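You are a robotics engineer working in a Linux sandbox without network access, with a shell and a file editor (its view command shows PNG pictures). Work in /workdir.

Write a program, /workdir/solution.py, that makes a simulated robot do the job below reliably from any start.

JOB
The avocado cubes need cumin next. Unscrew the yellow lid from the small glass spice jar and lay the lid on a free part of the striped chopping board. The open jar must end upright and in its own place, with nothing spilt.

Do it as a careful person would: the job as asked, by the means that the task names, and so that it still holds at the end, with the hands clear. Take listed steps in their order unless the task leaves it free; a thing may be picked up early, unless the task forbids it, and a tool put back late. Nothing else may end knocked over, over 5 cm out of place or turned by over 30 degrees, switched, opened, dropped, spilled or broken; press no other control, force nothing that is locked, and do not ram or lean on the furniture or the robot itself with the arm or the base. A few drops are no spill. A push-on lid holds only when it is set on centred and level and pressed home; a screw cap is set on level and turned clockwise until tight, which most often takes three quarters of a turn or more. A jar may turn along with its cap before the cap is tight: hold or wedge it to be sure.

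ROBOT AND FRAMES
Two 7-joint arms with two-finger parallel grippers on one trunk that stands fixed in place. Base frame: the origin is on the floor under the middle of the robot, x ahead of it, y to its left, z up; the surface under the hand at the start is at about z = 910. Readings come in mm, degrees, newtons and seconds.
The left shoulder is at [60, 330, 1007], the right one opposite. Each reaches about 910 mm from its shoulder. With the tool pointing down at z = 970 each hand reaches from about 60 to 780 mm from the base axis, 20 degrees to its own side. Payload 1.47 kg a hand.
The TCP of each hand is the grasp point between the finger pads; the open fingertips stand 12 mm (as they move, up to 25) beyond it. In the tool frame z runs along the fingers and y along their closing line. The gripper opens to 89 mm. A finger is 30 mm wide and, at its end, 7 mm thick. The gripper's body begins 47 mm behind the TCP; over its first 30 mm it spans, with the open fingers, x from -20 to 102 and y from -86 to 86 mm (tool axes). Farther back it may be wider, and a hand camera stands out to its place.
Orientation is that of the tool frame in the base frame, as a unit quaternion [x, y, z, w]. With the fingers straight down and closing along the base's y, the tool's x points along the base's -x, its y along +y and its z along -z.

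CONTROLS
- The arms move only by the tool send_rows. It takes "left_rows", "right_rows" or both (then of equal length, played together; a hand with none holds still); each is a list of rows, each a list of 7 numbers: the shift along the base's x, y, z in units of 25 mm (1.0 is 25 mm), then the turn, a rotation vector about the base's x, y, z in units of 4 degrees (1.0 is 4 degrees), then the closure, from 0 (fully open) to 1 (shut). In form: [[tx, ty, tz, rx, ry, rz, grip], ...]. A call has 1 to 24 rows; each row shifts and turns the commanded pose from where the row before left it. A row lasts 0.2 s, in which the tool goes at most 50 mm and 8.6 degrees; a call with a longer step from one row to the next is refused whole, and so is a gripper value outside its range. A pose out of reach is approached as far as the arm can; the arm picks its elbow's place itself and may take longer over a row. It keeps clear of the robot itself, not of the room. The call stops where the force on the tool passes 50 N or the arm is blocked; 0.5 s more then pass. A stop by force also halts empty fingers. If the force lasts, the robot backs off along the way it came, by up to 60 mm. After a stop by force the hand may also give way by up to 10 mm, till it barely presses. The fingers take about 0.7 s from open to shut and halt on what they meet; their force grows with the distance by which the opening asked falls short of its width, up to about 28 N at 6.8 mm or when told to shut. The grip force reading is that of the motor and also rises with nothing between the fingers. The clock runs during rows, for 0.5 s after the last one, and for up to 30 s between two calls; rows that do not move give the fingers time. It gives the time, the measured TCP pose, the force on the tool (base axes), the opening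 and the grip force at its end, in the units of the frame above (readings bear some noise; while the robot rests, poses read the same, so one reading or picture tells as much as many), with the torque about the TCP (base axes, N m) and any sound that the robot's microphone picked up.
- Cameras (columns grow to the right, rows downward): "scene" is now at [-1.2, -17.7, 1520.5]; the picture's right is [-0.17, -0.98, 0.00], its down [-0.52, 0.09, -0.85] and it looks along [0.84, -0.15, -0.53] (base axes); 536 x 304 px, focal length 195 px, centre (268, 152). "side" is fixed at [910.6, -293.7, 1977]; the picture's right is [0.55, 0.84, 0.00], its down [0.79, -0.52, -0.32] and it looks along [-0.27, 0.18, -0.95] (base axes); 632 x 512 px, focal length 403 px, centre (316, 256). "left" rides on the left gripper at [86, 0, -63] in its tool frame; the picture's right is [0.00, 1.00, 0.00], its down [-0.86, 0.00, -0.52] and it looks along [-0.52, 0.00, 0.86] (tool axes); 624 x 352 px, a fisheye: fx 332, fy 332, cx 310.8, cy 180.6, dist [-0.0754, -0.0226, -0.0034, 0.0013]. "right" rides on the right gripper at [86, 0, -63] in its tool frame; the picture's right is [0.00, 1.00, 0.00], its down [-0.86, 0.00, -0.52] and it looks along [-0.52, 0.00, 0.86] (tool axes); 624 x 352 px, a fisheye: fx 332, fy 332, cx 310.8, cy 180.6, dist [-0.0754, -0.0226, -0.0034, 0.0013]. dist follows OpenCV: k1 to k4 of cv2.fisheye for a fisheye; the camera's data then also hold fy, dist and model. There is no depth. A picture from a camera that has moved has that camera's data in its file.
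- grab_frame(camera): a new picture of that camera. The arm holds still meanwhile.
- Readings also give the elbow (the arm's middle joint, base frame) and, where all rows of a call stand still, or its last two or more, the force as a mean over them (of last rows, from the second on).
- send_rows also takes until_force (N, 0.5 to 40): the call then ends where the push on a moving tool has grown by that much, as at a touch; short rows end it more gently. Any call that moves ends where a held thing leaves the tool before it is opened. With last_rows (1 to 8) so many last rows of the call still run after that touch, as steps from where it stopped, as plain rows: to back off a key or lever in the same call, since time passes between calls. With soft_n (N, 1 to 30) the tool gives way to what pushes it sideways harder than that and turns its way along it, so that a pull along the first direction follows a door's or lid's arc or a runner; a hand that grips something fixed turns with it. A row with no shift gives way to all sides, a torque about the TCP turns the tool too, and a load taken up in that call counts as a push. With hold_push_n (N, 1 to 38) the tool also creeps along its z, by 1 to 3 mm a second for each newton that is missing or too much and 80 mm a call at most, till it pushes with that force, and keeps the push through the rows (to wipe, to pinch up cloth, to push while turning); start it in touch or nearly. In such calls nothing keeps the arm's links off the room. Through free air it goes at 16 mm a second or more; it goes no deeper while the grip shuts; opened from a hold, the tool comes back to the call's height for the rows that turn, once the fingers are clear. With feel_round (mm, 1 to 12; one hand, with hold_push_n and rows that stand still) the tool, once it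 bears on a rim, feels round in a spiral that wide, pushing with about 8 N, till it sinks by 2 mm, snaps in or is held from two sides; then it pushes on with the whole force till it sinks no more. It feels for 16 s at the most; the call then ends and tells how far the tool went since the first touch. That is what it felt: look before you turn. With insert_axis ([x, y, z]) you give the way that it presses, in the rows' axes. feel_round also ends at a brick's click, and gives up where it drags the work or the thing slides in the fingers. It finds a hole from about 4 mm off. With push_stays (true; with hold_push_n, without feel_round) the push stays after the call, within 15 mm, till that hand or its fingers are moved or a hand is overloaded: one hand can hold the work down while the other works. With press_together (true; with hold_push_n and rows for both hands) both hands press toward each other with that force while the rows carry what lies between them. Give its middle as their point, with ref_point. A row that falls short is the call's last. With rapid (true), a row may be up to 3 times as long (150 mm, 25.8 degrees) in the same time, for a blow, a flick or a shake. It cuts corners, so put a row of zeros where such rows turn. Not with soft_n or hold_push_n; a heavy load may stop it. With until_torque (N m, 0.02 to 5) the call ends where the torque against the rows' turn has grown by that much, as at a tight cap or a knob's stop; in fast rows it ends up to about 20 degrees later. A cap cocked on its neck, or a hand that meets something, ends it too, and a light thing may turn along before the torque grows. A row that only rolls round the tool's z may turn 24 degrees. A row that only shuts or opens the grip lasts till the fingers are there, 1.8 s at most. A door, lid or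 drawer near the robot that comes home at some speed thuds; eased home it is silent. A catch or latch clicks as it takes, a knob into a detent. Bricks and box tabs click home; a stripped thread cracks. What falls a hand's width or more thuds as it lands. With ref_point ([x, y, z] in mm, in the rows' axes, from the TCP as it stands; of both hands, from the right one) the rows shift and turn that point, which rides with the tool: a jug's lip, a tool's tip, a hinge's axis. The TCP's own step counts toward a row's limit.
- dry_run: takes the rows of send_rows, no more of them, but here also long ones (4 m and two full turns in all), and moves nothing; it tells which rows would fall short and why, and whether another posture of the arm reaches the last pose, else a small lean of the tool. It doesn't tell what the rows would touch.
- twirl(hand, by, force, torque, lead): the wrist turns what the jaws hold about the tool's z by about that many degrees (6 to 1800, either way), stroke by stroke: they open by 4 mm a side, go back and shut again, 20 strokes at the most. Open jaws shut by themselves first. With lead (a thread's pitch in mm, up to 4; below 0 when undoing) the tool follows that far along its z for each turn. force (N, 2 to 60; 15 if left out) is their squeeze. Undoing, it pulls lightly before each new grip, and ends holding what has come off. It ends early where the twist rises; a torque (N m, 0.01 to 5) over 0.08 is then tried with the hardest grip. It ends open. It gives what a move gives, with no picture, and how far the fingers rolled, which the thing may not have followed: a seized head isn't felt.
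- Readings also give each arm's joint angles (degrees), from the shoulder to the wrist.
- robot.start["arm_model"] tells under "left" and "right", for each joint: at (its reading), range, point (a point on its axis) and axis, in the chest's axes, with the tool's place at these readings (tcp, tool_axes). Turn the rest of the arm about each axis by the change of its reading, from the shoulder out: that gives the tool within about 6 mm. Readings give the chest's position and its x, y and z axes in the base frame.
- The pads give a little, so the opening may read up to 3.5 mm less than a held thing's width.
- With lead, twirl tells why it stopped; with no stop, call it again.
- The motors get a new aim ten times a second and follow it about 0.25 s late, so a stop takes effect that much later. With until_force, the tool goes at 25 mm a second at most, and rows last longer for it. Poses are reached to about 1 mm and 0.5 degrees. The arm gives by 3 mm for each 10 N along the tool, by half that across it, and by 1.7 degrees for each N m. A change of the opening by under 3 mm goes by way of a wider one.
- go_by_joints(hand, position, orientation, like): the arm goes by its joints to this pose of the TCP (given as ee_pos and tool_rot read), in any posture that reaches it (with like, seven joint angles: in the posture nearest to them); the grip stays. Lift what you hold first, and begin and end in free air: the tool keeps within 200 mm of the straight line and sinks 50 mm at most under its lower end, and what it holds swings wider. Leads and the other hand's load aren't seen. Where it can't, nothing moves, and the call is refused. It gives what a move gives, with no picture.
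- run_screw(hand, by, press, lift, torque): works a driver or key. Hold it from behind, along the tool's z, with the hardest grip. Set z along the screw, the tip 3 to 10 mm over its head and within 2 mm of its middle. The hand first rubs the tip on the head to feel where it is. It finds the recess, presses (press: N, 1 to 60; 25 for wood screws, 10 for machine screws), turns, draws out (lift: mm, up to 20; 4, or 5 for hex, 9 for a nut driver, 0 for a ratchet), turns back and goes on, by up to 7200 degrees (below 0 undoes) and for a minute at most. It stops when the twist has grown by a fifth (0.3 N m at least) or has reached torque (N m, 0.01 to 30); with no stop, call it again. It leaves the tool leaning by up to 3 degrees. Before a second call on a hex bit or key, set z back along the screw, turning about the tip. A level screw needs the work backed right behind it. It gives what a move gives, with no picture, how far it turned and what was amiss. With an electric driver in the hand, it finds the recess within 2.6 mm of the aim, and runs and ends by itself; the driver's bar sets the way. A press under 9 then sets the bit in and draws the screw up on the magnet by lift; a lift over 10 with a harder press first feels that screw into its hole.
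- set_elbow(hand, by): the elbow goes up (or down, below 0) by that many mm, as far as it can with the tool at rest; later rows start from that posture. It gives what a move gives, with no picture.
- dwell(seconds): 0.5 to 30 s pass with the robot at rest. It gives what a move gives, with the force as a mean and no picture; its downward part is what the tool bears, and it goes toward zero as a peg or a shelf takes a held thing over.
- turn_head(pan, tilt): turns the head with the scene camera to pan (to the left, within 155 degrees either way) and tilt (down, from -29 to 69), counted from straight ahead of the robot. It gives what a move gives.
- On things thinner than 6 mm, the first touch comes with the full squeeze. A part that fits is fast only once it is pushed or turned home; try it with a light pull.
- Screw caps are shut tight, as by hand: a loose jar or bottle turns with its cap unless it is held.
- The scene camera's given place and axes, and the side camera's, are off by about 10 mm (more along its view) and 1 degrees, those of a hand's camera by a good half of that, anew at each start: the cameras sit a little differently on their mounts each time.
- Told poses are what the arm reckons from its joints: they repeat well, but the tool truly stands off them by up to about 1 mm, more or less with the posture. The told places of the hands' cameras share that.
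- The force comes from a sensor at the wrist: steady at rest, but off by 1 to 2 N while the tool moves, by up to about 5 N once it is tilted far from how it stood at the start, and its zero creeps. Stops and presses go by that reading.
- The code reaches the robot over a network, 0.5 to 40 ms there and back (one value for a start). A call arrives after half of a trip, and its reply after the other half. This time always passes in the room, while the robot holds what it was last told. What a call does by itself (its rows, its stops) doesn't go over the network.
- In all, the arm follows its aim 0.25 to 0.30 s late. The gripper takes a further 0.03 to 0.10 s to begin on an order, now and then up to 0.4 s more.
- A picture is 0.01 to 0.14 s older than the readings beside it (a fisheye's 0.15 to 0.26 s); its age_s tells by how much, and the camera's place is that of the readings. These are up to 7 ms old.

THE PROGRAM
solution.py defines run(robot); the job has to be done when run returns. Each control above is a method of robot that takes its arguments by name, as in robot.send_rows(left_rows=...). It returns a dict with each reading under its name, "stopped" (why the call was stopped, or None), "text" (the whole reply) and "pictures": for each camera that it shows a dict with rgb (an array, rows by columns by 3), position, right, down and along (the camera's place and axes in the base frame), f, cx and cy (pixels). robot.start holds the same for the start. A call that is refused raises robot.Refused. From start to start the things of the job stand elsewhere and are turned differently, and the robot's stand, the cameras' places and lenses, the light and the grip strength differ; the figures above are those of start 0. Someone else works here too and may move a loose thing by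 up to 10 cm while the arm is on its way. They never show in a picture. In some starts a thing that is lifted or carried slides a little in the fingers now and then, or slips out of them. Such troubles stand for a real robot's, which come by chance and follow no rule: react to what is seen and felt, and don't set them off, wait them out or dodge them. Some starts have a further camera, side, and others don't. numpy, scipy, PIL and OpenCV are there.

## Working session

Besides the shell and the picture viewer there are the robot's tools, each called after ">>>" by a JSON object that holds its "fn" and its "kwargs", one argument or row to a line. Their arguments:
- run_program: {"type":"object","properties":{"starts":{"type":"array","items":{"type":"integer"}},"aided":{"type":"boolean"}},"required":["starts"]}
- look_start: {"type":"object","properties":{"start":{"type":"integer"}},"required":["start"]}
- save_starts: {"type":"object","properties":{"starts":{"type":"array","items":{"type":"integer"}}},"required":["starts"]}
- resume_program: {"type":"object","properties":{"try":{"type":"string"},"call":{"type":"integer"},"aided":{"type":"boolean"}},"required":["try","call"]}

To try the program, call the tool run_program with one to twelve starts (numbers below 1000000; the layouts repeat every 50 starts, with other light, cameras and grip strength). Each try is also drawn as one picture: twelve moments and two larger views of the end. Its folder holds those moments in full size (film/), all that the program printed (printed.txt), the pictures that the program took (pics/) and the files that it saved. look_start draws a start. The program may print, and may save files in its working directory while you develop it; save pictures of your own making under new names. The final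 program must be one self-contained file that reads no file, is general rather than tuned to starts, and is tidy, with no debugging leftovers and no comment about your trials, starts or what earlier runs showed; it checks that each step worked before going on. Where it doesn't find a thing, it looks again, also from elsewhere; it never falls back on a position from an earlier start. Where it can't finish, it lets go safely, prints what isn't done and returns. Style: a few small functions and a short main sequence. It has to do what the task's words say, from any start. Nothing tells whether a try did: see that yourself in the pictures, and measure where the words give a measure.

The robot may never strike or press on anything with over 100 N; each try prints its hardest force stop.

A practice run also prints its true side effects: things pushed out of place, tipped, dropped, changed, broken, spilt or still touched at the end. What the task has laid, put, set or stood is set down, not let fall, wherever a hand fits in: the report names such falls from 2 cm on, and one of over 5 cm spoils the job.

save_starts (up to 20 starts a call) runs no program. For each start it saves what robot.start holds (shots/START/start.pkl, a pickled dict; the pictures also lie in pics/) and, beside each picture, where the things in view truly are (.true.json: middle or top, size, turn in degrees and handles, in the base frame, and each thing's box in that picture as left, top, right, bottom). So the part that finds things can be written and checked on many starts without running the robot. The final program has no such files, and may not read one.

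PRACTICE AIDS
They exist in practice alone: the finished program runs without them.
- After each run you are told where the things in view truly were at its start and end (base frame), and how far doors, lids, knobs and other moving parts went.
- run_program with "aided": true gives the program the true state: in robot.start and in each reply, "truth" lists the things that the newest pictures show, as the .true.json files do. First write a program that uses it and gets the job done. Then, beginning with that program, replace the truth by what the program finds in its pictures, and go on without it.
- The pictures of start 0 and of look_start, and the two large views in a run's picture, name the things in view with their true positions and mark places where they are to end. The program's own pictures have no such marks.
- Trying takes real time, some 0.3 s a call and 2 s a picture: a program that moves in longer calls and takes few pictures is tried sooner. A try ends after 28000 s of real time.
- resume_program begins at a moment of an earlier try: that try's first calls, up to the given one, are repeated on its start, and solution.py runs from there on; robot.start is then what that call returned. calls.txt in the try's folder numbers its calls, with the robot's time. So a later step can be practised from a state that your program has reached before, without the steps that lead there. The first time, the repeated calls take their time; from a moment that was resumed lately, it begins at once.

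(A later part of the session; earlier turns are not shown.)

>>> {"fn": "run_program", "kwargs": {
  "starts": [30,31,32,33,34,35,36,37,38,39]
}}

```text
start 30: the program ran to its end; ended at 139 s after 99 calls; force stops 0; side effects: none; picture: runs/035_start30/film.png
truly, at the start (base frame, mm): jar of cumin middle [373.0, -192.0, 960.0], turned 119.0 degrees; chopping board top [847.0, -235.0, 935.0], turned -90.0 degrees; lid middle [373.0, -192.0, 1004.0], turned 119.0 degrees; third worktop cupboard drawer middle [435.0, 110.0, 761.0], slid to 0.0 (shut 0.0, open 340.0)
truly, at the end (base frame, mm): jar of cumin middle [372.0, -193.0, 960.0], turned 119.0 degrees; chopping board top [847.0, -235.0, 935.0], turned -90.0 degrees; black phone middle [628.0, -254.0, 914.0], turned -85.0 degrees; lid middle [728.0, -387.0, 944.0], turned 128.0 degrees; potato masher middle [510.0, 570.0, 940.0], turned -90.0 degrees; fork middle [590.0, 570.0, 921.0], turned -90.0 degrees; scored avocado cube middle [781.0, -312.0, 952.0], turned -177.0 degrees; scored avocado cube middle [780.0, -291.0, 948.0], turned -177.0 degrees; scored avocado cube middle [803.0, -313.0, 952.0], turned -177.0 degrees; small avocado half middle [800.0, -300.0, 950.0], turned -177.0 degrees; scored avocado cube middle [802.0, -290.0, 947.0], turned -177.0 degrees; steel measuring spoon middle [645.0, 570.0, 919.0], turned -90.0 degrees; scored avocado cube middle [788.0, -174.0, 956.0], turned 97.0 degrees; scored avocado cube middle [801.0, -191.0, 959.0], turned 97.0 degrees; scored avocado cube middle [822.0, -309.0, 953.0], turned -177.0 degrees; scored avocado cube middle [822.0, -289.0, 950.0], turned -177.0 degrees
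truly, parts that move: third worktop cupboard drawer slides from 0 (shut) to 340 (open) mm: 0 at the start, 0 to 0 on the way, 0 at the end; fourth worktop cupboard drawer slides from 0 (shut) to 340 (open) mm: 0 at the start, 0 to 0 on the way, 0 at the end
Done: the jar stands open and its lid lies on the board.

start 31: the program ran to its end; ended at 125 s after 91 calls; force stops 0; side effects: none; picture: runs/035_start31/film.png
truly, at the start (base frame, mm): jar of cumin middle [579.0, -288.0, 960.0], turned 146.0 degrees; chopping board top [897.0, -235.0, 935.0], turned -90.0 degrees; lid middle [579.0, -288.0, 1004.0], turned 146.0 degrees; third worktop cupboard drawer middle [485.0, 110.0, 761.0], slid to 0.0 (shut 0.0, open 340.0); black phone middle [678.0, -254.0, 914.0], turned -85.0 degrees; scored avocado cube middle [792.0, -59.0, 953.0], turned 103.0 degrees; scored avocado cube middle [794.0, -36.0, 951.0], turned 103.0 degrees; scored avocado cube middle [797.0, -80.0, 956.0], turned 103.0 degrees; fourth worktop cupboard drawer middle [485.0, -370.0, 761.0], slid to 0.0 (shut 0.0, open 340.0); scored avocado cube middle [805.0, -10.0, 950.0], turned 103.0 degrees
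truly, at the end (base frame, mm): jar of cumin middle [578.0, -289.0, 960.0], turned 146.0 degrees; chopping board top [897.0, -235.0, 935.0], turned -90.0 degrees; black phone middle [678.0, -254.0, 914.0], turned -85.0 degrees; potato masher middle [560.0, 570.0, 940.0], turned -90.0 degrees; fork middle [640.0, 570.0, 921.0], turned -90.0 degrees; lid middle [797.0, -370.0, 944.0], turned 131.0 degrees; fourth worktop cupboard drawer middle [485.0, -370.0, 761.0], slid to 0.0 (shut 0.0, open 340.0); scored avocado cube middle [831.0, -312.0, 952.0], turned -177.0 degrees; scored avocado cube middle [830.0, -291.0, 948.0], turned -177.0 degrees; scored avocado cube middle [853.0, -313.0, 952.0], turned -177.0 degrees; small avocado half middle [850.0, -300.0, 950.0], turned -177.0 degrees; scored avocado cube middle [852.0, -290.0, 947.0], turned -177.0 degrees; scored avocado cube middle [838.0, -174.0, 956.0], turned 97.0 degrees; scored avocado cube middle [851.0, -191.0, 959.0], turned 97.0 degrees; scored avocado cube middle [797.0, -80.0, 956.0], turned 103.0 degrees; third worktop cupboard drawer middle [485.0, 110.0, 761.0], slid to 0.0 (shut 0.0, open 340.0)
truly, parts that move: third worktop cupboard drawer slides from 0 (shut) to 340 (open) mm: 0 at the start, 0 to 0 on the way, 0 at the end; fourth worktop cupboard drawer slides from 0 (shut) to 340 (open) mm: 0 at the start, 0 to 0 on the way, 0 at the end
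Done: the jar stands open and its lid lies on the board.

start 32: the program ran to its end; ended at 124 s after 90 calls; force stops 0; side effects: none; picture: runs/035_start32/film.png
truly, at the start (base frame, mm): jar of cumin middle [435.0, 65.0, 960.0], turned -119.0 degrees; chopping board top [847.0, -235.0, 935.0], turned -90.0 degrees; lid middle [435.0, 65.0, 1004.0], turned -119.0 degrees; black phone middle [628.0, -254.0, 914.0], turned -85.0 degrees; third worktop cupboard drawer middle [435.0, 110.0, 761.0], slid to 0.0 (shut 0.0, open 340.0); scored avocado cube middle [742.0, -59.0, 953.0], turned 103.0 degrees; scored avocado cube middle [747.0, -80.0, 956.0], turned 103.0 degrees; scored avocado cube middle [744.0, -36.0, 951.0], turned 103.0 degrees; scored avocado cube middle [761.0, -98.0, 960.0], turned 103.0 degrees; scored avocado cube middle [755.0, -10.0, 950.0], turned 103.0 degrees; scored avocado cube middle [765.0, -56.0, 950.0], turned 103.0 degrees; big avocado half middle [764.0, -53.0, 955.0], turned 103.0 degrees; scored avocado cube middle [770.0, -79.0, 952.0], turned 103.0 degrees
truly, at the end (base frame, mm): jar of cumin middle [436.0, 65.0, 960.0], turned -118.0 degrees; chopping board top [847.0, -235.0, 935.0], turned -90.0 degrees; black phone middle [628.0, -254.0, 914.0], turned -85.0 degrees; lid middle [736.0, -388.0, 944.0], turned -134.0 degrees; potato masher middle [510.0, 570.0, 940.0], turned -90.0 degrees; fork middle [590.0, 570.0, 921.0], turned -90.0 degrees; scored avocado cube middle [781.0, -313.0, 952.0], turned -177.0 degrees; scored avocado cube middle [780.0, -291.0, 948.0], turned -177.0 degrees; scored avocado cube middle [803.0, -313.0, 952.0], turned -177.0 degrees; small avocado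 half middle [800.0, -300.0, 950.0], turned -177.0 degrees; scored avocado cube middle [802.0, -290.0, 947.0], turned -177.0 degrees; steel measuring spoon middle [645.0, 570.0, 919.0], turned -90.0 degrees; scored avocado cube middle [788.0, -174.0, 956.0], turned 97.0 degrees; scored avocado cube middle [800.0, -191.0, 959.0], turned 97.0 degrees; scored avocado cube middle [822.0, -309.0, 953.0], turned -177.0 degrees; scored avocado cube middle [822.0, -289.0, 950.0], turned -177.0 degrees
truly, parts that move: third worktop cupboard drawer slides from 0 (shut) to 340 (open) mm: 0 at the start, 0 to 0 on the way, 0 at the end; fourth worktop cupboard drawer slides from 0 (shut) to 340 (open) mm: 0 at the start, 0 to 0 on the way, 0 at the end
Done: the jar stands open and its lid lies on the board.

start 33: the program ran to its end; ended at 131 s after 98 calls; force stops 0; side effects: none; picture: runs/035_start33/film.png
truly, at the start (base frame, mm): jar of cumin middle [417.0, 76.0, 960.0], turned 50.0 degrees; chopping board top [847.0, -235.0, 935.0], turned -90.0 degrees; lid middle [417.0, 76.0, 1004.0], turned 50.0 degrees; black phone middle [628.0, -254.0, 914.0], turned -85.0 degrees; third worktop cupboard drawer middle [435.0, 110.0, 761.0], slid to 0.0 (shut 0.0, open 340.0); scored avocado cube middle [742.0, -59.0, 953.0], turned 103.0 degrees; scored avocado cube middle [747.0, -80.0, 956.0], turned 103.0 degrees; scored avocado cube middle [744.0, -36.0, 951.0], turned 103.0 degrees; scored avocado cube middle [761.0, -98.0, 960.0], turned 103.0 degrees; scored avocado cube middle [755.0, -10.0, 950.0], turned 103.0 degrees; scored avocado cube middle [765.0, -56.0, 950.0], turned 103.0 degrees; big avocado half middle [764.0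, -53.0, 955.0], turned 103.0 degrees; scored avocado cube middle [770.0, -79.0, 952.0], turned 103.0 degrees
truly, at the end (base frame, mm): jar of cumin middle [418.0, 75.0, 960.0], turned 50.0 degrees; chopping board top [847.0, -235.0, 935.0], turned -90.0 degrees; black phone middle [628.0, -254.0, 914.0], turned -85.0 degrees; lid middle [735.0, -384.0, 944.0], turned 34.0 degrees; potato masher middle [510.0, 570.0, 940.0], turned -90.0 degrees; fork middle [590.0, 570.0, 921.0], turned -90.0 degrees; scored avocado cube middle [781.0, -313.0, 952.0], turned -177.0 degrees; scored avocado cube middle [780.0, -291.0, 948.0], turned -177.0 degrees; scored avocado cube middle [803.0, -313.0, 952.0], turned -177.0 degrees; small avocado half middle [800.0, -300.0, 950.0], turned -177.0 degrees; scored avocado cube middle [802.0, -290.0, 947.0], turned -177.0 degrees; steel measuring spoon middle [645.0, 570.0, 919.0], turned -90.0 degrees; scored avocado cube middle [788.0, -174.0, 956.0], turned 97.0 degrees; scored avocado cube middle [800.0, -191.0, 959.0], turned 97.0 degrees; scored avocado cube middle [822.0, -309.0, 953.0], turned -177.0 degrees; scored avocado cube middle [822.0, -289.0, 950.0], turned -177.0 degrees
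truly, parts that move: third worktop cupboard drawer slides from 0 (shut) to 340 (open) mm: 0 at the start, 0 to 0 on the way, 0 at the end; fourth worktop cupboard drawer slides from 0 (shut) to 340 (open) mm: 0 at the start, 0 to 0 on the way, 0 at the end
Done: the jar stands open and its lid lies on the board.

start 34: the program ran to its end; ended at 125 s after 91 calls; force stops 0; side effects: none; picture: runs/035_start34/film.png
truly, at the start (base frame, mm): jar of cumin middle [481.0, 81.0, 960.0], turned 54.0 degrees; chopping board top [847.0, -185.0, 935.0], turned -90.0 degrees; lid middle [481.0, 81.0, 1004.0], turned 54.0 degrees; black phone middle [628.0, -204.0, 914.0], turned -85.0 degrees; fourth worktop cupboard drawer middle [435.0, -320.0, 761.0], slid to 0.0 (shut 0.0, open 340.0); scored avocado cube middle [747.0, -30.0, 956.0], turned 103.0 degrees
truly, at the end (base frame, mm): jar of cumin middle [482.0, 81.0, 960.0], turned 54.0 degrees; chopping board top [847.0, -185.0, 935.0], turned -90.0 degrees; black phone middle [628.0, -204.0, 914.0], turned -85.0 degrees; lid middle [733.0, -330.0, 944.0], turned 49.0 degrees; scored avocado cube middle [781.0, -263.0, 952.0], turned -177.0 degrees; scored avocado cube middle [780.0, -241.0, 948.0], turned -177.0 degrees; scored avocado cube middle [803.0, -263.0, 952.0], turned -177.0 degrees; dab of avocado pulp middle [772.0, 174.0, 938.0], turned -90.0 degrees; small avocado half middle [800.0, -250.0, 950.0], turned -177.0 degrees; scored avocado cube middle [802.0, -240.0, 947.0], turned -177.0 degrees; potato masher middle [510.0, 620.0, 940.0], turned -90.0 degrees; fourth worktop cupboard drawer middle [435.0, -320.0, 761.0], slid to 0.0 (shut 0.0, open 340.0);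 scored avocado cube middle [822.0, -259.0, 953.0], turned -177.0 degrees; fork middle [590.0, 620.0, 921.0], turned -90.0 degrees; avocado cube middle [805.0, 210.0, 940.0], turned -99.0 degrees; scored avocado cube middle [822.0, -239.0, 950.0], turned -177.0 degrees
truly, parts that move: fourth worktop cupboard drawer slides from 0 (shut) to 340 (open) mm: 0 at the start, 0 to 0 on the way, 0 at the end; third worktop cupboard drawer slides from 0 (shut) to 340 (open) mm: 0 at the start, 0 to 0 on the way, 0 at the end
Done: the jar stands open and its lid lies on the board.

start 35: the program ran to its end; ended at 141 s after 95 calls; force stops 0; side effects: none; picture: runs/035_start35/film.png
truly, at the start (base frame, mm): jar of cumin middle [745.0, 141.0, 960.0], turned -24.0 degrees; chopping board top [897.0, -185.0, 935.0], turned -90.0 degrees; third worktop cupboard drawer middle [485.0, 160.0, 761.0], slid to 0.0 (shut 0.0, open 340.0); lid middle [745.0, 141.0, 1004.0], turned -24.0 degrees
truly, at the end (base frame, mm): jar of cumin middle [746.0, 141.0, 960.0], turned -24.0 degrees; chopping board top [897.0, -185.0, 935.0], turned -90.0 degrees; black phone middle [678.0, -204.0, 914.0], turned -85.0 degrees; lid middle [787.0, -332.0, 944.0], turned -54.0 degrees; fourth worktop cupboard drawer middle [485.0, -320.0, 761.0], slid to 0.0 (shut 0.0, open 340.0); potato masher middle [560.0, 620.0, 940.0], turned -90.0 degrees; scored avocado cube middle [831.0, -263.0, 952.0], turned -177.0 degrees; scored avocado cube middle [830.0, -241.0, 948.0], turned -177.0 degrees; fork middle [640.0, 620.0, 921.0], turned -90.0 degrees; third worktop cupboard drawer middle [485.0, 160.0, 761.0], slid to 0.0 (shut 0.0, open 340.0); dab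 of avocado pulp middle [822.0, 174.0, 938.0], turned -90.0 degrees; scored avocado cube middle [853.0, -263.0, 952.0], turned -177.0 degrees; small avocado half middle [850.0, -250.0, 950.0], turned -177.0 degrees; scored avocado cube middle [852.0, -240.0, 947.0], turned -177.0 degrees; scored avocado cube middle [872.0, -259.0, 953.0], turned -177.0 degrees; avocado cube middle [855.0, 210.0, 940.0], turned -99.0 degrees
truly, parts that move: third worktop cupboard drawer slides from 0 (shut) to 340 (open) mm: 0 at the start, 0 to 0 on the way, 0 at the end; fourth worktop cupboard drawer slides from 0 (shut) to 340 (open) mm: 0 at the start, 0 to 0 on the way, 0 at the end
Done: the jar stands open and its lid lies on the board.

start 36: the program ran to its end; ended at 117 s after 83 calls; force stops 0; side effects: none; picture: runs/035_start36/film.png
truly, at the start (base frame, mm): jar of cumin middle [588.0, -94.0, 960.0], turned 3.0 degrees; chopping board top [847.0, -235.0, 935.0], turned -90.0 degrees; lid middle [588.0, -94.0, 1004.0], turned 3.0 degrees; black phone middle [628.0, -254.0, 914.0], turned -85.0 degrees
truly, at the end (base frame, mm): jar of cumin middle [589.0, -94.0, 960.0], turned 3.0 degrees; chopping board top [847.0, -235.0, 935.0], turned -90.0 degrees; black phone middle [628.0, -254.0, 914.0], turned -85.0 degrees; lid middle [733.0, -379.0, 944.0], turned -5.0 degrees; potato masher middle [510.0, 570.0, 940.0], turned -90.0 degrees; fork middle [590.0, 570.0, 921.0], turned -90.0 degrees; scored avocado cube middle [781.0, -313.0, 952.0], turned -177.0 degrees; scored avocado cube middle [780.0, -291.0, 948.0], turned -177.0 degrees; scored avocado cube middle [803.0, -313.0, 952.0], turned -177.0 degrees; small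 avocado half middle [800.0, -300.0, 950.0], turned -177.0 degrees; scored avocado cube middle [802.0, -290.0, 947.0], turned -177.0 degrees; steel measuring spoon middle [645.0, 570.0, 919.0], turned -90.0 degrees; scored avocado cube middle [788.0, -174.0, 956.0], turned 97.0 degrees; scored avocado cube middle [800.0, -191.0, 959.0], turned 97.0 degrees; scored avocado cube middle [822.0, -309.0, 953.0], turned -177.0 degrees; scored avocado cube middle [822.0, -289.0, 950.0], turned -177.0 degrees
truly, parts that move: fourth worktop cupboard drawer slides from 0 (shut) to 340 (open) mm: 0 at the start, 0 to 0 on the way, 0 at the end
Done: the jar stands open and its lid lies on the board.

start 37: the program ran to its end; ended at 131 s after 87 calls; force stops 0; side effects: none; picture: runs/035_start37/film.png
truly, at the start (base frame, mm): jar of cumin middle [514.0, 259.0, 960.0], turned 1.0 degrees; chopping board top [847.0, -285.0, 935.0], turned -90.0 degrees; lid middle [514.0, 259.0, 1004.0], turned 1.0 degrees; scored avocado cube middle [742.0, -109.0, 953.0], turned 103.0 degrees; scored avocado cube middle [744.0, -86.0, 951.0], turned 103.0 degrees; scored avocado cube middle [747.0, -130.0, 956.0], turned 103.0 degrees; black phone middle [628.0, -304.0, 914.0], turned -85.0 degrees; scored avocado cube middle [755.0, -60.0, 950.0], turned 103.0 degrees; potato masher middle [510.0, 520.0, 940.0], turned -90.0 degrees; scored avocado cube middle [761.0, -148.0, 960.0], turned 103.0 degrees
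truly, at the end (base frame, mm): jar of cumin middle [516.0, 259.0, 960.0], turned 2.0 degrees; chopping board top [847.0, -285.0, 935.0], turned -90.0 degrees; black phone middle [628.0, -304.0, 914.0], turned -85.0 degrees; potato masher middle [510.0, 520.0, 940.0], turned -90.0 degrees; fork middle [590.0, 520.0, 921.0], turned -90.0 degrees; lid middle [735.0, -302.0, 944.0], turned -31.0 degrees; steel measuring spoon middle [645.0, 520.0, 919.0], turned -90.0 degrees; scored avocado cube middle [780.0, -341.0, 948.0], turned -177.0 degrees; scored avocado cube middle [781.0, -362.0, 952.0], turned -177.0 degrees; scored avocado cube middle [747.0, -130.0, 956.0], turned 103.0 degrees; scored avocado cube middle [788.0, -224.0, 956.0], turned 97.0 degrees; scored avocado cube middle [761.0, -148.0, 960.0], turned 103.0 degrees; scored avocado cube middle [801.0, -241.0, 959.0], turned 97.0 degrees; scored avocado cube middle [742.0, -109.0, 953.0], turned 103.0 degrees; scored avocado cube middle [802.0, -340.0, 947.0], turned -177.0 degrees; scored avocado cube middle [803.0, -363.0, 952.0], turned -177.0 degrees
truly, parts that move: second worktop cupboard drawer slides from 0 (shut) to 340 (open) mm: 0 at the start, 0 to 0 on the way, 0 at the end; third worktop cupboard drawer slides from 0 (shut) to 340 (open) mm: 0 at the start, 0 to 0 on the way, 0 at the end
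Done: the jar stands open and its lid lies on the board.

start 38: the program ran to its end; ended at 140 s after 93 calls; force stops 0; side effects: none; picture: runs/035_start38/film.png
truly, at the start (base frame, mm): jar of cumin middle [678.0, 171.0, 960.0], turned 139.0 degrees; chopping board top [847.0, -185.0, 935.0], turned -90.0 degrees; lid middle [678.0, 171.0, 1004.0], turned 139.0 degrees; third worktop cupboard drawer middle [435.0, 160.0, 761.0], slid to 0.0 (shut 0.0, open 340.0)
truly, at the end (base frame, mm): jar of cumin middle [677.0, 168.0, 960.0], turned 141.0 degrees; chopping board top [847.0, -185.0, 935.0], turned -90.0 degrees; black phone middle [628.0, -204.0, 914.0], turned -85.0 degrees; lid middle [731.0, -336.0, 944.0], turned 105.0 degrees; scored avocado cube middle [781.0, -263.0, 952.0], turned -177.0 degrees; scored avocado cube middle [780.0, -241.0, 948.0], turned -177.0 degrees; dab of avocado pulp middle [772.0, 174.0, 938.0], turned -90.0 degrees; scored avocado cube middle [803.0, -263.0, 952.0], turned -177.0 degrees; small avocado half middle [800.0, -250.0, 950.0], turned -177.0 degrees; potato masher middle [510.0, 620.0, 940.0], turned -90.0 degrees; scored avocado cube middle [802.0, -240.0, 947.0], turned -177.0 degrees; fourth worktop cupboard drawer middle [435.0, -320.0, 761.0], slid to 0.0 (shut 0.0, open 340.0); fork middle [590.0, 620.0, 921.0], turned -90.0 degrees; scored avocado cube middle [822.0, -259.0, 953.0], turned -177.0 degrees; avocado cube middle [805.0, 210.0, 940.0], turned -99.0 degrees; scored avocado cube middle [822.0, -239.0, 950.0], turned -177.0 degrees
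truly, parts that move: third worktop cupboard drawer slides from 0 (shut) to 340 (open) mm: 0 at the start, 0 to 0 on the way, 0 at the end; fourth worktop cupboard drawer slides from 0 (shut) to 340 (open) mm: 0 at the start, 0 to 0 on the way, 0 at the end
Done: the jar stands open and its lid lies on the board.

start 39: the program ran to its end; ended at 136 s after 83 calls; force stops 0; side effects: none; picture: runs/035_start39/film.png
truly, at the start (base frame, mm): jar of cumin middle [665.0, 235.0, 960.0], turned 71.0 degrees; chopping board top [847.0, -185.0, 935.0], turned -90.0 degrees; lid middle [665.0, 235.0, 1004.0], turned 71.0 degrees; black phone middle [628.0, -204.0, 914.0], turned -85.0 degrees; scored avocado cube middle [747.0, -30.0, 956.0], turned 103.0 degrees; scored avocado cube middle [742.0, -9.0, 953.0], turned 103.0 degrees
truly, at the end (base frame, mm): jar of cumin middle [666.0, 235.0, 960.0], turned 72.0 degrees; chopping board top [847.0, -185.0, 935.0], turned -90.0 degrees; black phone middle [628.0, -204.0, 914.0], turned -85.0 degrees; lid middle [736.0, -330.0, 944.0], turned 37.0 degrees; scored avocado cube middle [781.0, -263.0, 952.0], turned -177.0 degrees; scored avocado cube middle [780.0, -241.0, 948.0], turned -177.0 degrees; scored avocado cube middle [803.0, -263.0, 952.0], turned -177.0 degrees; dab of avocado pulp middle [772.0, 174.0, 938.0], turned -90.0 degrees; small avocado half middle [800.0, -250.0, 950.0], turned -177.0 degrees; scored avocado cube middle [802.0, -240.0, 947.0], turned -177.0 degrees; potato masher middle [510.0, 620.0, 940.0], turned -90.0 degrees; fourth worktop cupboard drawer middle [435.0, -320.0, 761.0], slid to 0.0 (shut 0.0, open 340.0); scored avocado cube middle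 [822.0, -259.0, 953.0], turned -177.0 degrees; fork middle [590.0, 620.0, 921.0], turned -90.0 degrees; avocado cube middle [805.0, 210.0, 940.0], turned -99.0 degrees; scored avocado cube middle [822.0, -239.0, 950.0], turned -177.0 degrees
truly, parts that move: fourth worktop cupboard drawer slides from 0 (shut) to 340 (open) mm: 0 at the start, 0 to 0 on the way, 0 at the end; third worktop cupboard drawer slides from 0 (shut) to 340 (open) mm: 0 at the start, 0 to 0 on the way, 0 at the end
Done: the jar stands open and its lid lies on the board.
```

```bash
cd /workdir && cat > dev/ends.py <<'E'
import sys, glob
from PIL import Image, ImageDraw
dirs = sys.argv[2:]
tiles = []
for d in dirs:
    row = Image.new("RGB", (640, 200))
    for i, cam in enumerate(("right", "left")):
        f = sorted(glob.glob(f"{d}/pics/*_{cam}.png"))[-1]
        im = Image.open(f).convert("RGB").crop((92, 0, 532, 275)).resize((320, 200))
        row.paste(im, (320 * i, 0))
    ImageDraw.Draw(row).text((4, 4), d.split("_")[-1], fill=(255, 255, 255))
    tiles.append(row)
sheet = Image.new("RGB", (1280, 200 * ((len(tiles) + 1) // 2)))
for k, t in enumerate(tiles): sheet.paste(t, (640 * (k % 2), 200 * (k // 2)))
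sheet.save(sys.argv[1])
E
python3 dev/ends.py dev/ends_035.png runs/035_*
```

```text
(no output)
```

View /workdir/dev/ends_035.png

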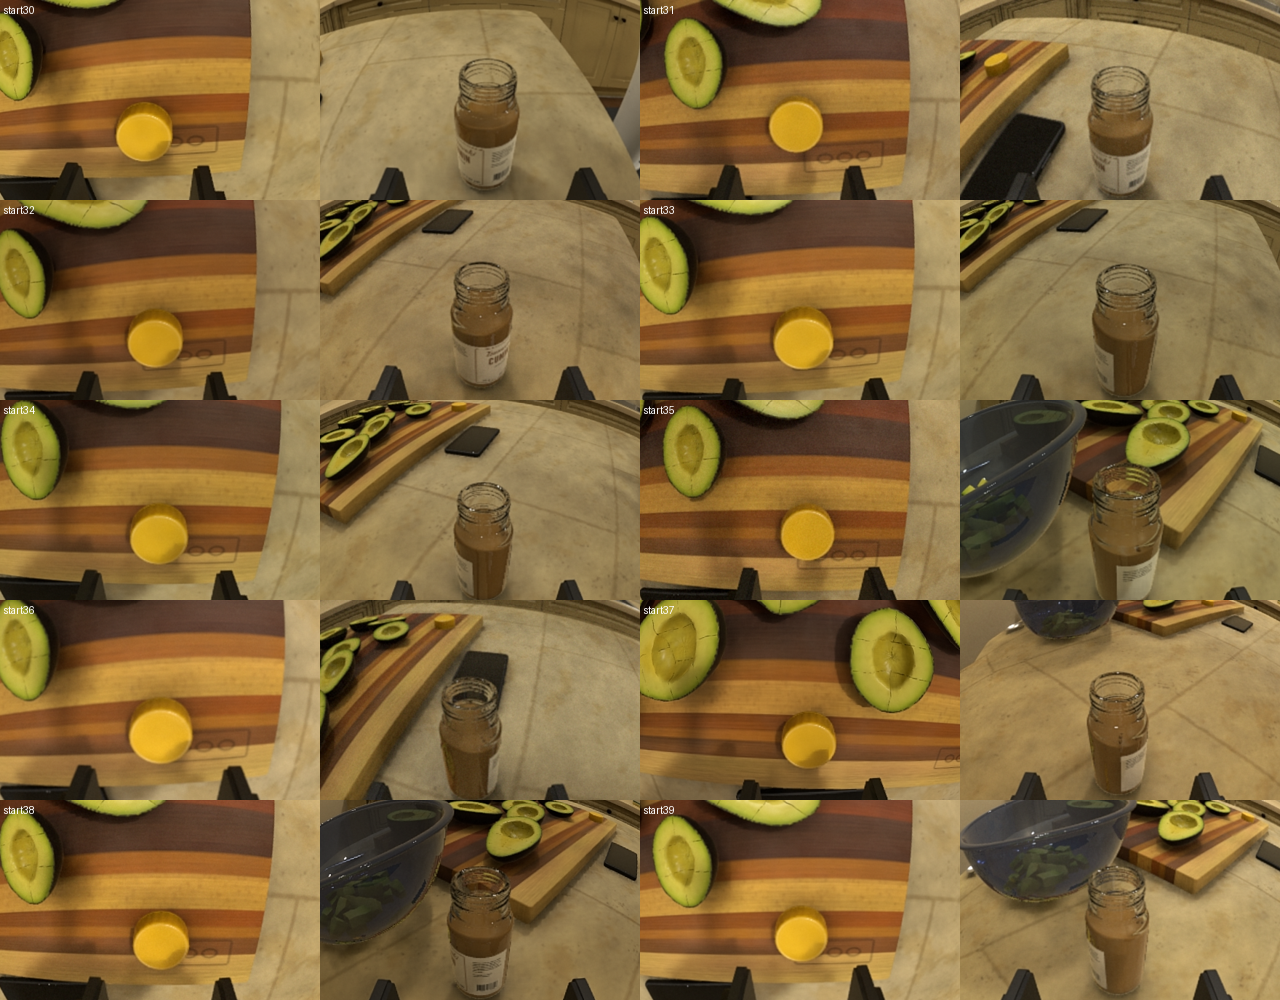

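>>> {"fn": "run_program", "kwargs": {
  "starts": [40,41,42,43,44,45,46,47,48,49]
}}

```text
start 40: the program ran to its end; ended at 123 s after 84 calls; force stops 0; side effects: none; picture: runs/036_start40/film.png
truly, at the start (base frame, mm): jar of cumin middle [343.0, -177.0, 960.0], turned -85.0 degrees; chopping board top [847.0, -235.0, 935.0], turned -90.0 degrees; lid middle [343.0, -177.0, 1004.0], turned -85.0 degrees; black phone middle [628.0, -254.0, 914.0], turned -85.0 degrees; scored avocado cube middle [742.0, -59.0, 953.0], turned 103.0 degrees; scored avocado cube middle [744.0, -36.0, 951.0], turned 103.0 degrees; scored avocado cube middle [755.0, -10.0, 950.0], turned 103.0 degrees; scored avocado cube middle [747.0, -80.0, 956.0], turned 103.0 degrees; fourth worktop cupboard drawer middle [435.0, -370.0, 761.0], slid to 0.0 (shut 0.0, open 340.0); third worktop cupboard drawer middle [435.0, 110.0, 761.0], slid to 0.0 (shut 0.0, open 340.0)
truly, at the end (base frame, mm): jar of cumin middle [343.0, -177.0, 960.0], turned -84.0 degrees; chopping board top [847.0, -235.0, 935.0], turned -90.0 degrees; black phone middle [628.0, -254.0, 914.0], turned -85.0 degrees; lid middle [737.0, -348.0, 944.0], turned -80.0 degrees; potato masher middle [510.0, 570.0, 940.0], turned -90.0 degrees; fork middle [590.0, 570.0, 921.0], turned -90.0 degrees; scored avocado cube middle [781.0, -313.0, 952.0], turned -177.0 degrees; scored avocado cube middle [780.0, -291.0, 948.0], turned -177.0 degrees; scored avocado cube middle [803.0, -313.0, 952.0], turned -177.0 degrees; small avocado half middle [800.0, -300.0, 950.0], turned -177.0 degrees; scored avocado cube middle [802.0, -290.0, 947.0], turned -177.0 degrees; steel measuring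 spoon middle [645.0, 570.0, 919.0], turned -90.0 degrees; scored avocado cube middle [788.0, -174.0, 956.0], turned 97.0 degrees; scored avocado cube middle [800.0, -191.0, 959.0], turned 97.0 degrees; scored avocado cube middle [822.0, -309.0, 953.0], turned -177.0 degrees; scored avocado cube middle [822.0, -289.0, 950.0], turned -177.0 degrees
truly, parts that move: fourth worktop cupboard drawer slides from 0 (shut) to 340 (open) mm: 0 at the start, 0 to 0 on the way, 0 at the end; third worktop cupboard drawer slides from 0 (shut) to 340 (open) mm: 0 at the start, 0 to 0 on the way, 0 at the end
Done: the jar stands open and its lid lies on the board.

start 41: the program ran to its end; ended at 111 s after 77 calls; force stops 0; side effects: none; picture: runs/036_start41/film.png
truly, at the start (base frame, mm): jar of cumin middle [504.0, -152.0, 960.0], turned 88.0 degrees; chopping board top [847.0, -285.0, 935.0], turned -90.0 degrees; lid middle [504.0, -152.0, 1004.0], turned 88.0 degrees
truly, at the end (base frame, mm): jar of cumin middle [506.0, -153.0, 960.0], turned 88.0 degrees; chopping board top [847.0, -285.0, 935.0], turned -90.0 degrees; black phone middle [628.0, -304.0, 914.0], turned -85.0 degrees; potato masher middle [510.0, 520.0, 940.0], turned -90.0 degrees; lid middle [735.0, -299.0, 944.0], turned 93.0 degrees; fork middle [590.0, 520.0, 921.0], turned -90.0 degrees; steel measuring spoon middle [645.0, 520.0, 919.0], turned -90.0 degrees; scored avocado cube middle [780.0, -341.0, 948.0], turned -177.0 degrees; scored avocado cube middle [781.0, -363.0, 952.0], turned -177.0 degrees; scored avocado cube middle [747.0, -130.0, 956.0], turned 103.0 degrees; scored avocado cube middle [788.0, -224.0, 956.0], turned 97.0 degrees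; scored avocado cube middle [761.0, -148.0, 960.0], turned 103.0 degrees; scored avocado cube middle [800.0, -241.0, 959.0], turned 97.0 degrees; scored avocado cube middle [742.0, -109.0, 953.0], turned 103.0 degrees; scored avocado cube middle [802.0, -340.0, 947.0], turned -177.0 degrees; scored avocado cube middle [803.0, -363.0, 952.0], turned -177.0 degrees
truly, parts that move: fourth worktop cupboard drawer slides from 0 (shut) to 340 (open) mm: 0 at the start, 0 to 0 on the way, 0 at the end; third worktop cupboard drawer slides from 0 (shut) to 340 (open) mm: 0 at the start, 0 to 0 on the way, 0 at the end
Done: the jar stands open and its lid lies on the board.

start 42: the program ran to its end; ended at 140 s after 105 calls; force stops 0; side effects: none; picture: runs/036_start42/film.png
truly, at the start (base frame, mm): jar of cumin middle [419.0, -172.0, 960.0], turned -49.0 degrees; chopping board top [847.0, -185.0, 935.0], turned -90.0 degrees; lid middle [419.0, -172.0, 1004.0], turned -49.0 degrees
truly, at the end (base frame, mm): jar of cumin middle [421.0, -173.0, 960.0], turned -47.0 degrees; chopping board top [847.0, -185.0, 935.0], turned -90.0 degrees; black phone middle [628.0, -204.0, 914.0], turned -85.0 degrees; lid middle [733.0, -330.0, 944.0], turned -38.0 degrees; scored avocado cube middle [781.0, -263.0, 952.0], turned -177.0 degrees; scored avocado cube middle [780.0, -241.0, 948.0], turned -177.0 degrees; scored avocado cube middle [803.0, -263.0, 952.0], turned -177.0 degrees; dab of avocado pulp middle [772.0, 174.0, 938.0], turned -90.0 degrees; small avocado half middle [800.0, -250.0, 950.0], turned -177.0 degrees; scored avocado cube middle [802.0, -240.0, 947.0], turned -177.0 degrees; potato masher middle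 [510.0, 620.0, 940.0], turned -90.0 degrees; fourth worktop cupboard drawer middle [435.0, -320.0, 761.0], slid to 0.0 (shut 0.0, open 340.0); scored avocado cube middle [822.0, -259.0, 953.0], turned -177.0 degrees; fork middle [590.0, 620.0, 921.0], turned -90.0 degrees; avocado cube middle [805.0, 210.0, 940.0], turned -99.0 degrees; scored avocado cube middle [822.0, -239.0, 950.0], turned -177.0 degrees
truly, parts that move: fourth worktop cupboard drawer slides from 0 (shut) to 340 (open) mm: 0 at the start, 0 to 0 on the way, 0 at the end; third worktop cupboard drawer slides from 0 (shut) to 340 (open) mm: 0 at the start, 0 to 0 on the way, 0 at the end
Done: the jar stands open and its lid lies on the board.

start 43: the program ran to its end; ended at 129 s after 91 calls; force stops 0; side effects: none; picture: runs/036_start43/film.png
truly, at the start (base frame, mm): jar of cumin middle [558.0, 120.0, 960.0], turned 21.0 degrees; chopping board top [847.0, -285.0, 935.0], turned -90.0 degrees; lid middle [558.0, 120.0, 1004.0], turned 21.0 degrees; black phone middle [628.0, -304.0, 914.0], turned -85.0 degrees; scored avocado cube middle [742.0, -109.0, 953.0], turned 103.0 degrees; scored avocado cube middle [747.0, -130.0, 956.0], turned 103.0 degrees; scored avocado cube middle [744.0, -86.0, 951.0], turned 103.0 degrees; scored avocado cube middle [755.0, -60.0, 950.0], turned 103.0 degrees; scored avocado cube middle [761.0, -148.0, 960.0], turned 103.0 degrees; scored avocado cube middle [765.0, -106.0, 950.0], turned 103.0 degrees; big avocado half middle [764.0, -103.0, 955.0], turned 103.0 degrees; scored avocado cube middle [770.0, -128.0, 952.0], turned 103.0 degrees; scored avocado cube middle [775.0, -80.0, 950.0], turned 103.0 degrees
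truly, at the end (base frame, mm): jar of cumin middle [559.0, 119.0, 960.0], turned 21.0 degrees; chopping board top [847.0, -285.0, 935.0], turned -90.0 degrees; black phone middle [628.0, -304.0, 914.0], turned -85.0 degrees; potato masher middle [510.0, 520.0, 940.0], turned -90.0 degrees; lid middle [735.0, -298.0, 944.0], turned 2.0 degrees; fork middle [590.0, 520.0, 921.0], turned -90.0 degrees; steel measuring spoon middle [645.0, 520.0, 919.0], turned -90.0 degrees; scored avocado cube middle [780.0, -341.0, 948.0], turned -177.0 degrees; scored avocado cube middle [781.0, -362.0, 952.0], turned -177.0 degrees; scored avocado cube middle [747.0, -130.0, 956.0], turned 103.0 degrees; scored avocado cube middle [788.0, -224.0, 956.0], turned 97.0 degrees; scored avocado cube middle [761.0, -148.0, 960.0], turned 103.0 degrees; scored avocado cube middle [801.0, -241.0, 959.0], turned 97.0 degrees; scored avocado cube middle [742.0, -109.0, 953.0], turned 103.0 degrees; scored avocado cube middle [802.0, -340.0, 947.0], turned -177.0 degrees; scored avocado cube middle [803.0, -363.0, 952.0], turned -177.0 degrees
truly, parts that move: third worktop cupboard drawer slides from 0 (shut) to 340 (open) mm: 0 at the start, 0 to 0 on the way, 0 at the end
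Done: the jar stands open and its lid lies on the board.

start 44: the program ran to its end; ended at 122 s after 87 calls; force stops 0; side effects: none; picture: runs/036_start44/film.png
truly, at the start (base frame, mm): jar of cumin middle [517.0, -273.0, 960.0], turned -35.0 degrees; chopping board top [847.0, -235.0, 935.0], turned -90.0 degrees; lid middle [517.0, -273.0, 1004.0], turned -35.0 degrees; third worktop cupboard drawer middle [435.0, 110.0, 761.0], slid to 0.0 (shut 0.0, open 340.0); black phone middle [628.0, -254.0, 914.0], turned -85.0 degrees
truly, at the end (base frame, mm): jar of cumin middle [516.0, -274.0, 960.0], turned -35.0 degrees; chopping board top [847.0, -235.0, 935.0], turned -90.0 degrees; black phone middle [628.0, -254.0, 914.0], turned -85.0 degrees; lid middle [739.0, -377.0, 944.0], turned -40.0 degrees; potato masher middle [510.0, 570.0, 940.0], turned -90.0 degrees; fork middle [590.0, 570.0, 921.0], turned -90.0 degrees; scored avocado cube middle [781.0, -312.0, 952.0], turned -177.0 degrees; scored avocado cube middle [780.0, -291.0, 948.0], turned -177.0 degrees; scored avocado cube middle [803.0, -313.0, 952.0], turned -177.0 degrees; small avocado half middle [800.0, -300.0, 950.0], turned -177.0 degrees; scored avocado cube middle [802.0, -290.0, 947.0], turned -177.0 degrees; steel measuring spoon middle [645.0, 570.0, 919.0], turned -90.0 degrees; scored avocado cube middle [788.0, -174.0, 956.0], turned 97.0 degrees; scored avocado cube middle [801.0, -191.0, 959.0], turned 97.0 degrees; scored avocado cube middle [822.0, -309.0, 953.0], turned -177.0 degrees; scored avocado cube middle [822.0, -289.0, 950.0], turned -177.0 degrees
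truly, parts that move: third worktop cupboard drawer slides from 0 (shut) to 340 (open) mm: 0 at the start, 0 to 0 on the way, 0 at the end; fourth worktop cupboard drawer slides from 0 (shut) to 340 (open) mm: 0 at the start, 0 to 0 on the way, 0 at the end
Done: the jar stands open and its lid lies on the board.

start 45: the program ran to its end; ended at 132 s after 87 calls; force stops 0; side effects: none; picture: runs/036_start45/film.png
truly, at the start (base frame, mm): jar of cumin middle [586.0, 115.0, 960.0], turned 61.0 degrees; chopping board top [847.0, -285.0, 935.0], turned -90.0 degrees; lid middle [586.0, 115.0, 1004.0], turned 61.0 degrees; black phone middle [628.0, -304.0, 914.0], turned -85.0 degrees; scored avocado cube middle [742.0, -109.0, 953.0], turned 103.0 degrees; scored avocado cube middle [747.0, -130.0, 956.0], turned 103.0 degrees; scored avocado cube middle [744.0, -86.0, 951.0], turned 103.0 degrees
truly, at the end (base frame, mm): jar of cumin middle [589.0, 115.0, 960.0], turned 62.0 degrees; chopping board top [847.0, -285.0, 935.0], turned -90.0 degrees; black phone middle [628.0, -304.0, 914.0], turned -85.0 degrees; potato masher middle [510.0, 520.0, 940.0], turned -90.0 degrees; fork middle [590.0, 520.0, 921.0], turned -90.0 degrees; lid middle [736.0, -297.0, 944.0], turned 48.0 degrees; steel measuring spoon middle [645.0, 520.0, 919.0], turned -90.0 degrees; scored avocado cube middle [780.0, -341.0, 948.0], turned -177.0 degrees; scored avocado cube middle [781.0, -362.0, 952.0], turned -177.0 degrees; scored avocado cube middle [747.0, -130.0, 956.0], turned 103.0 degrees; scored avocado cube middle [788.0, -224.0, 956.0], turned 97.0 degrees; scored avocado cube middle [761.0, -148.0, 960.0], turned 103.0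 degrees; scored avocado cube middle [801.0, -241.0, 959.0], turned 97.0 degrees; scored avocado cube middle [742.0, -109.0, 953.0], turned 103.0 degrees; scored avocado cube middle [802.0, -340.0, 947.0], turned -177.0 degrees; scored avocado cube middle [803.0, -363.0, 952.0], turned -177.0 degrees
truly, parts that move: third worktop cupboard drawer slides from 0 (shut) to 340 (open) mm: 0 at the start, 0 to 0 on the way, 0 at the end
Done: the jar stands open and its lid lies on the board.

start 46: the program ran to its end; ended at 122 s after 87 calls; force stops 0; side effects: none; picture: runs/036_start46/film.png
truly, at the start (base frame, mm): jar of cumin middle [544.0, -50.0, 960.0], turned -32.0 degrees; chopping board top [847.0, -235.0, 935.0], turned -90.0 degrees; lid middle [544.0, -50.0, 1004.0], turned -32.0 degrees; black phone middle [628.0, -254.0, 914.0], turned -85.0 degrees
truly, at the end (base frame, mm): jar of cumin middle [544.0, -51.0, 960.0], turned -32.0 degrees; chopping board top [847.0, -235.0, 935.0], turned -90.0 degrees; black phone middle [628.0, -254.0, 914.0], turned -85.0 degrees; lid middle [734.0, -376.0, 944.0], turned -43.0 degrees; potato masher middle [510.0, 570.0, 940.0], turned -90.0 degrees; fork middle [590.0, 570.0, 921.0], turned -90.0 degrees; scored avocado cube middle [781.0, -313.0, 952.0], turned -177.0 degrees; scored avocado cube middle [780.0, -291.0, 948.0], turned -177.0 degrees; scored avocado cube middle [803.0, -313.0, 952.0], turned -177.0 degrees; small avocado half middle [800.0, -300.0, 950.0], turned -177.0 degrees; scored avocado cube middle [802.0, -290.0, 947.0], turned -177.0 degrees; steel measuring spoon middle [645.0, 570.0, 919.0], turned -90.0 degrees; scored avocado cube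 middle [788.0, -174.0, 956.0], turned 97.0 degrees; scored avocado cube middle [800.0, -191.0, 959.0], turned 97.0 degrees; scored avocado cube middle [822.0, -309.0, 953.0], turned -177.0 degrees; scored avocado cube middle [822.0, -289.0, 950.0], turned -177.0 degrees
truly, parts that move: fourth worktop cupboard drawer slides from 0 (shut) to 340 (open) mm: 0 at the start, 0 to 0 on the way, 0 at the end; third worktop cupboard drawer slides from 0 (shut) to 340 (open) mm: 0 at the start, 0 to 0 on the way, 0 at the end
Done: the jar stands open and its lid lies on the board.

start 47: the program ran to its end; ended at 113 s after 77 calls; force stops 0; side effects: none; picture: runs/036_start47/film.png
truly, at the start (base frame, mm): jar of cumin middle [534.0, -163.0, 960.0], turned -35.0 degrees; chopping board top [897.0, -235.0, 935.0], turned -90.0 degrees; lid middle [534.0, -163.0, 1004.0], turned -35.0 degrees; third worktop cupboard drawer middle [485.0, 110.0, 761.0], slid to 0.0 (shut 0.0, open 340.0)
truly, at the end (base frame, mm): jar of cumin middle [535.0, -164.0, 960.0], turned -35.0 degrees; chopping board top [897.0, -235.0, 935.0], turned -90.0 degrees; black phone middle [678.0, -254.0, 914.0], turned -85.0 degrees; potato masher middle [560.0, 570.0, 940.0], turned -90.0 degrees; lid middle [786.0, -352.0, 944.0], turned -35.0 degrees; fork middle [640.0, 570.0, 921.0], turned -90.0 degrees; fourth worktop cupboard drawer middle [485.0, -370.0, 761.0], slid to 0.0 (shut 0.0, open 340.0); scored avocado cube middle [831.0, -313.0, 952.0], turned -177.0 degrees; scored avocado cube middle [830.0, -291.0, 948.0], turned -177.0 degrees; scored avocado cube middle [853.0, -313.0, 952.0], turned -177.0 degrees; small avocado half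 middle [850.0, -300.0, 950.0], turned -177.0 degrees; scored avocado cube middle [852.0, -290.0, 947.0], turned -177.0 degrees; scored avocado cube middle [838.0, -174.0, 956.0], turned 97.0 degrees; scored avocado cube middle [850.0, -191.0, 959.0], turned 97.0 degrees; scored avocado cube middle [797.0, -80.0, 956.0], turned 103.0 degrees; third worktop cupboard drawer middle [485.0, 110.0, 761.0], slid to 0.0 (shut 0.0, open 340.0)
truly, parts that move: third worktop cupboard drawer slides from 0 (shut) to 340 (open) mm: 0 at the start, 0 to 0 on the way, 0 at the end; fourth worktop cupboard drawer slides from 0 (shut) to 340 (open) mm: 0 at the start, 0 to 0 on the way, 0 at the end
Done: the jar stands open and its lid lies on the board.

start 48: the program ran to its end; ended at 126 s after 88 calls; force stops 0; side effects: none; picture: runs/036_start48/film.png
truly, at the start (base frame, mm): jar of cumin middle [394.0, -203.0, 960.0], turned -91.0 degrees; chopping board top [847.0, -235.0, 935.0], turned -90.0 degrees; lid middle [394.0, -203.0, 1004.0], turned -91.0 degrees; third worktop cupboard drawer middle [435.0, 110.0, 761.0], slid to 0.0 (shut 0.0, open 340.0)
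truly, at the end (base frame, mm): jar of cumin middle [395.0, -204.0, 960.0], turned -90.0 degrees; chopping board top [847.0, -235.0, 935.0], turned -90.0 degrees; black phone middle [628.0, -254.0, 914.0], turned -85.0 degrees; lid middle [739.0, -376.0, 944.0], turned -82.0 degrees; potato masher middle [510.0, 570.0, 940.0], turned -90.0 degrees; fork middle [590.0, 570.0, 921.0], turned -90.0 degrees; scored avocado cube middle [781.0, -313.0, 952.0], turned -177.0 degrees; scored avocado cube middle [780.0, -291.0, 948.0], turned -177.0 degrees; scored avocado cube middle [803.0, -313.0, 952.0], turned -177.0 degrees; small avocado half middle [800.0, -300.0, 950.0], turned -177.0 degrees; scored avocado cube middle [802.0, -290.0, 947.0], turned -177.0 degrees; steel measuring spoon middle [645.0, 570.0, 919.0], turned -90.0 degrees; scored avocado cube middle [788.0, -174.0, 956.0], turned 97.0 degrees; scored avocado cube middle [800.0, -191.0, 959.0], turned 97.0 degrees; scored avocado cube middle [822.0, -309.0, 953.0], turned -177.0 degrees; scored avocado cube middle [822.0, -289.0, 950.0], turned -177.0 degrees
truly, parts that move: third worktop cupboard drawer slides from 0 (shut) to 340 (open) mm: 0 at the start, 0 to 0 on the way, 0 at the end; fourth worktop cupboard drawer slides from 0 (shut) to 340 (open) mm: 0 at the start, 0 to 0 on the way, 0 at the end
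Done: the jar stands open and its lid lies on the board.

start 49: the program ran to its end; ended at 115 s after 81 calls; force stops 0; side effects: none; picture: runs/036_start49/film.png
truly, at the start (base frame, mm): jar of cumin middle [500.0, 44.0, 960.0], turned 159.0 degrees; chopping board top [847.0, -235.0, 935.0], turned -90.0 degrees; lid middle [500.0, 44.0, 1004.0], turned 159.0 degrees; black phone middle [628.0, -254.0, 914.0], turned -85.0 degrees
truly, at the end (base frame, mm): jar of cumin middle [500.0, 43.0, 960.0], turned 158.0 degrees; chopping board top [847.0, -235.0, 935.0], turned -90.0 degrees; black phone middle [628.0, -254.0, 914.0], turned -85.0 degrees; lid middle [736.0, -381.0, 944.0], turned 142.0 degrees; potato masher middle [510.0, 570.0, 940.0], turned -90.0 degrees; fork middle [590.0, 570.0, 921.0], turned -90.0 degrees; scored avocado cube middle [781.0, -313.0, 952.0], turned -177.0 degrees; scored avocado cube middle [780.0, -291.0, 948.0], turned -177.0 degrees; scored avocado cube middle [803.0, -313.0, 952.0], turned -177.0 degrees; small avocado half middle [800.0, -300.0, 950.0], turned -177.0 degrees; scored avocado cube middle [802.0, -290.0, 947.0], turned -177.0 degrees; steel measuring spoon middle [645.0, 570.0, 919.0], turned -90.0 degrees; scored avocado cube middle [788.0, -174.0, 956.0], turned 97.0 degrees; scored avocado cube middle [800.0, -191.0, 959.0], turned 97.0 degrees; scored avocado cube middle [822.0, -309.0, 953.0], turned -177.0 degrees; scored avocado cube middle [822.0, -289.0, 950.0], turned -177.0 degrees
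truly, parts that move: fourth worktop cupboard drawer slides from 0 (shut) to 340 (open) mm: 0 at the start, 0 to 0 on the way, 0 at the end; third worktop cupboard drawer slides from 0 (shut) to 340 (open) mm: 0 at the start, 0 to 0 on the way, 0 at the end
Done: the jar stands open and its lid lies on the board.
```

```bash
cd /workdir && python3 dev/ends.py dev/ends_036.png runs/036_*; cmp solution.py runs/036_start49/solution.py && cmp solution.py runs/035_start30/solution.py && echo "solution.py is the tested file"; for d in runs/035_* runs/036_*; do echo -n "$(basename $d | cut -d_ -f2):$(grep -c turn_head $d/calls.txt)/$(ls $d/pics/*_right.png | wc -l) "; done; echo
```

```text
solution.py is the tested file
start30:1/8 start31:1/6 start32:1/6 start33:1/6 start34:1/6 start35:1/6 start36:1/6 start37:1/6 start38:1/6 start39:1/6 start40:1/7 start41:1/6 start42:1/8 start43:1/6 start44:1/6 start45:1/6 start46:1/6 start47:1/6 start48:1/6 start49:1/6 
```

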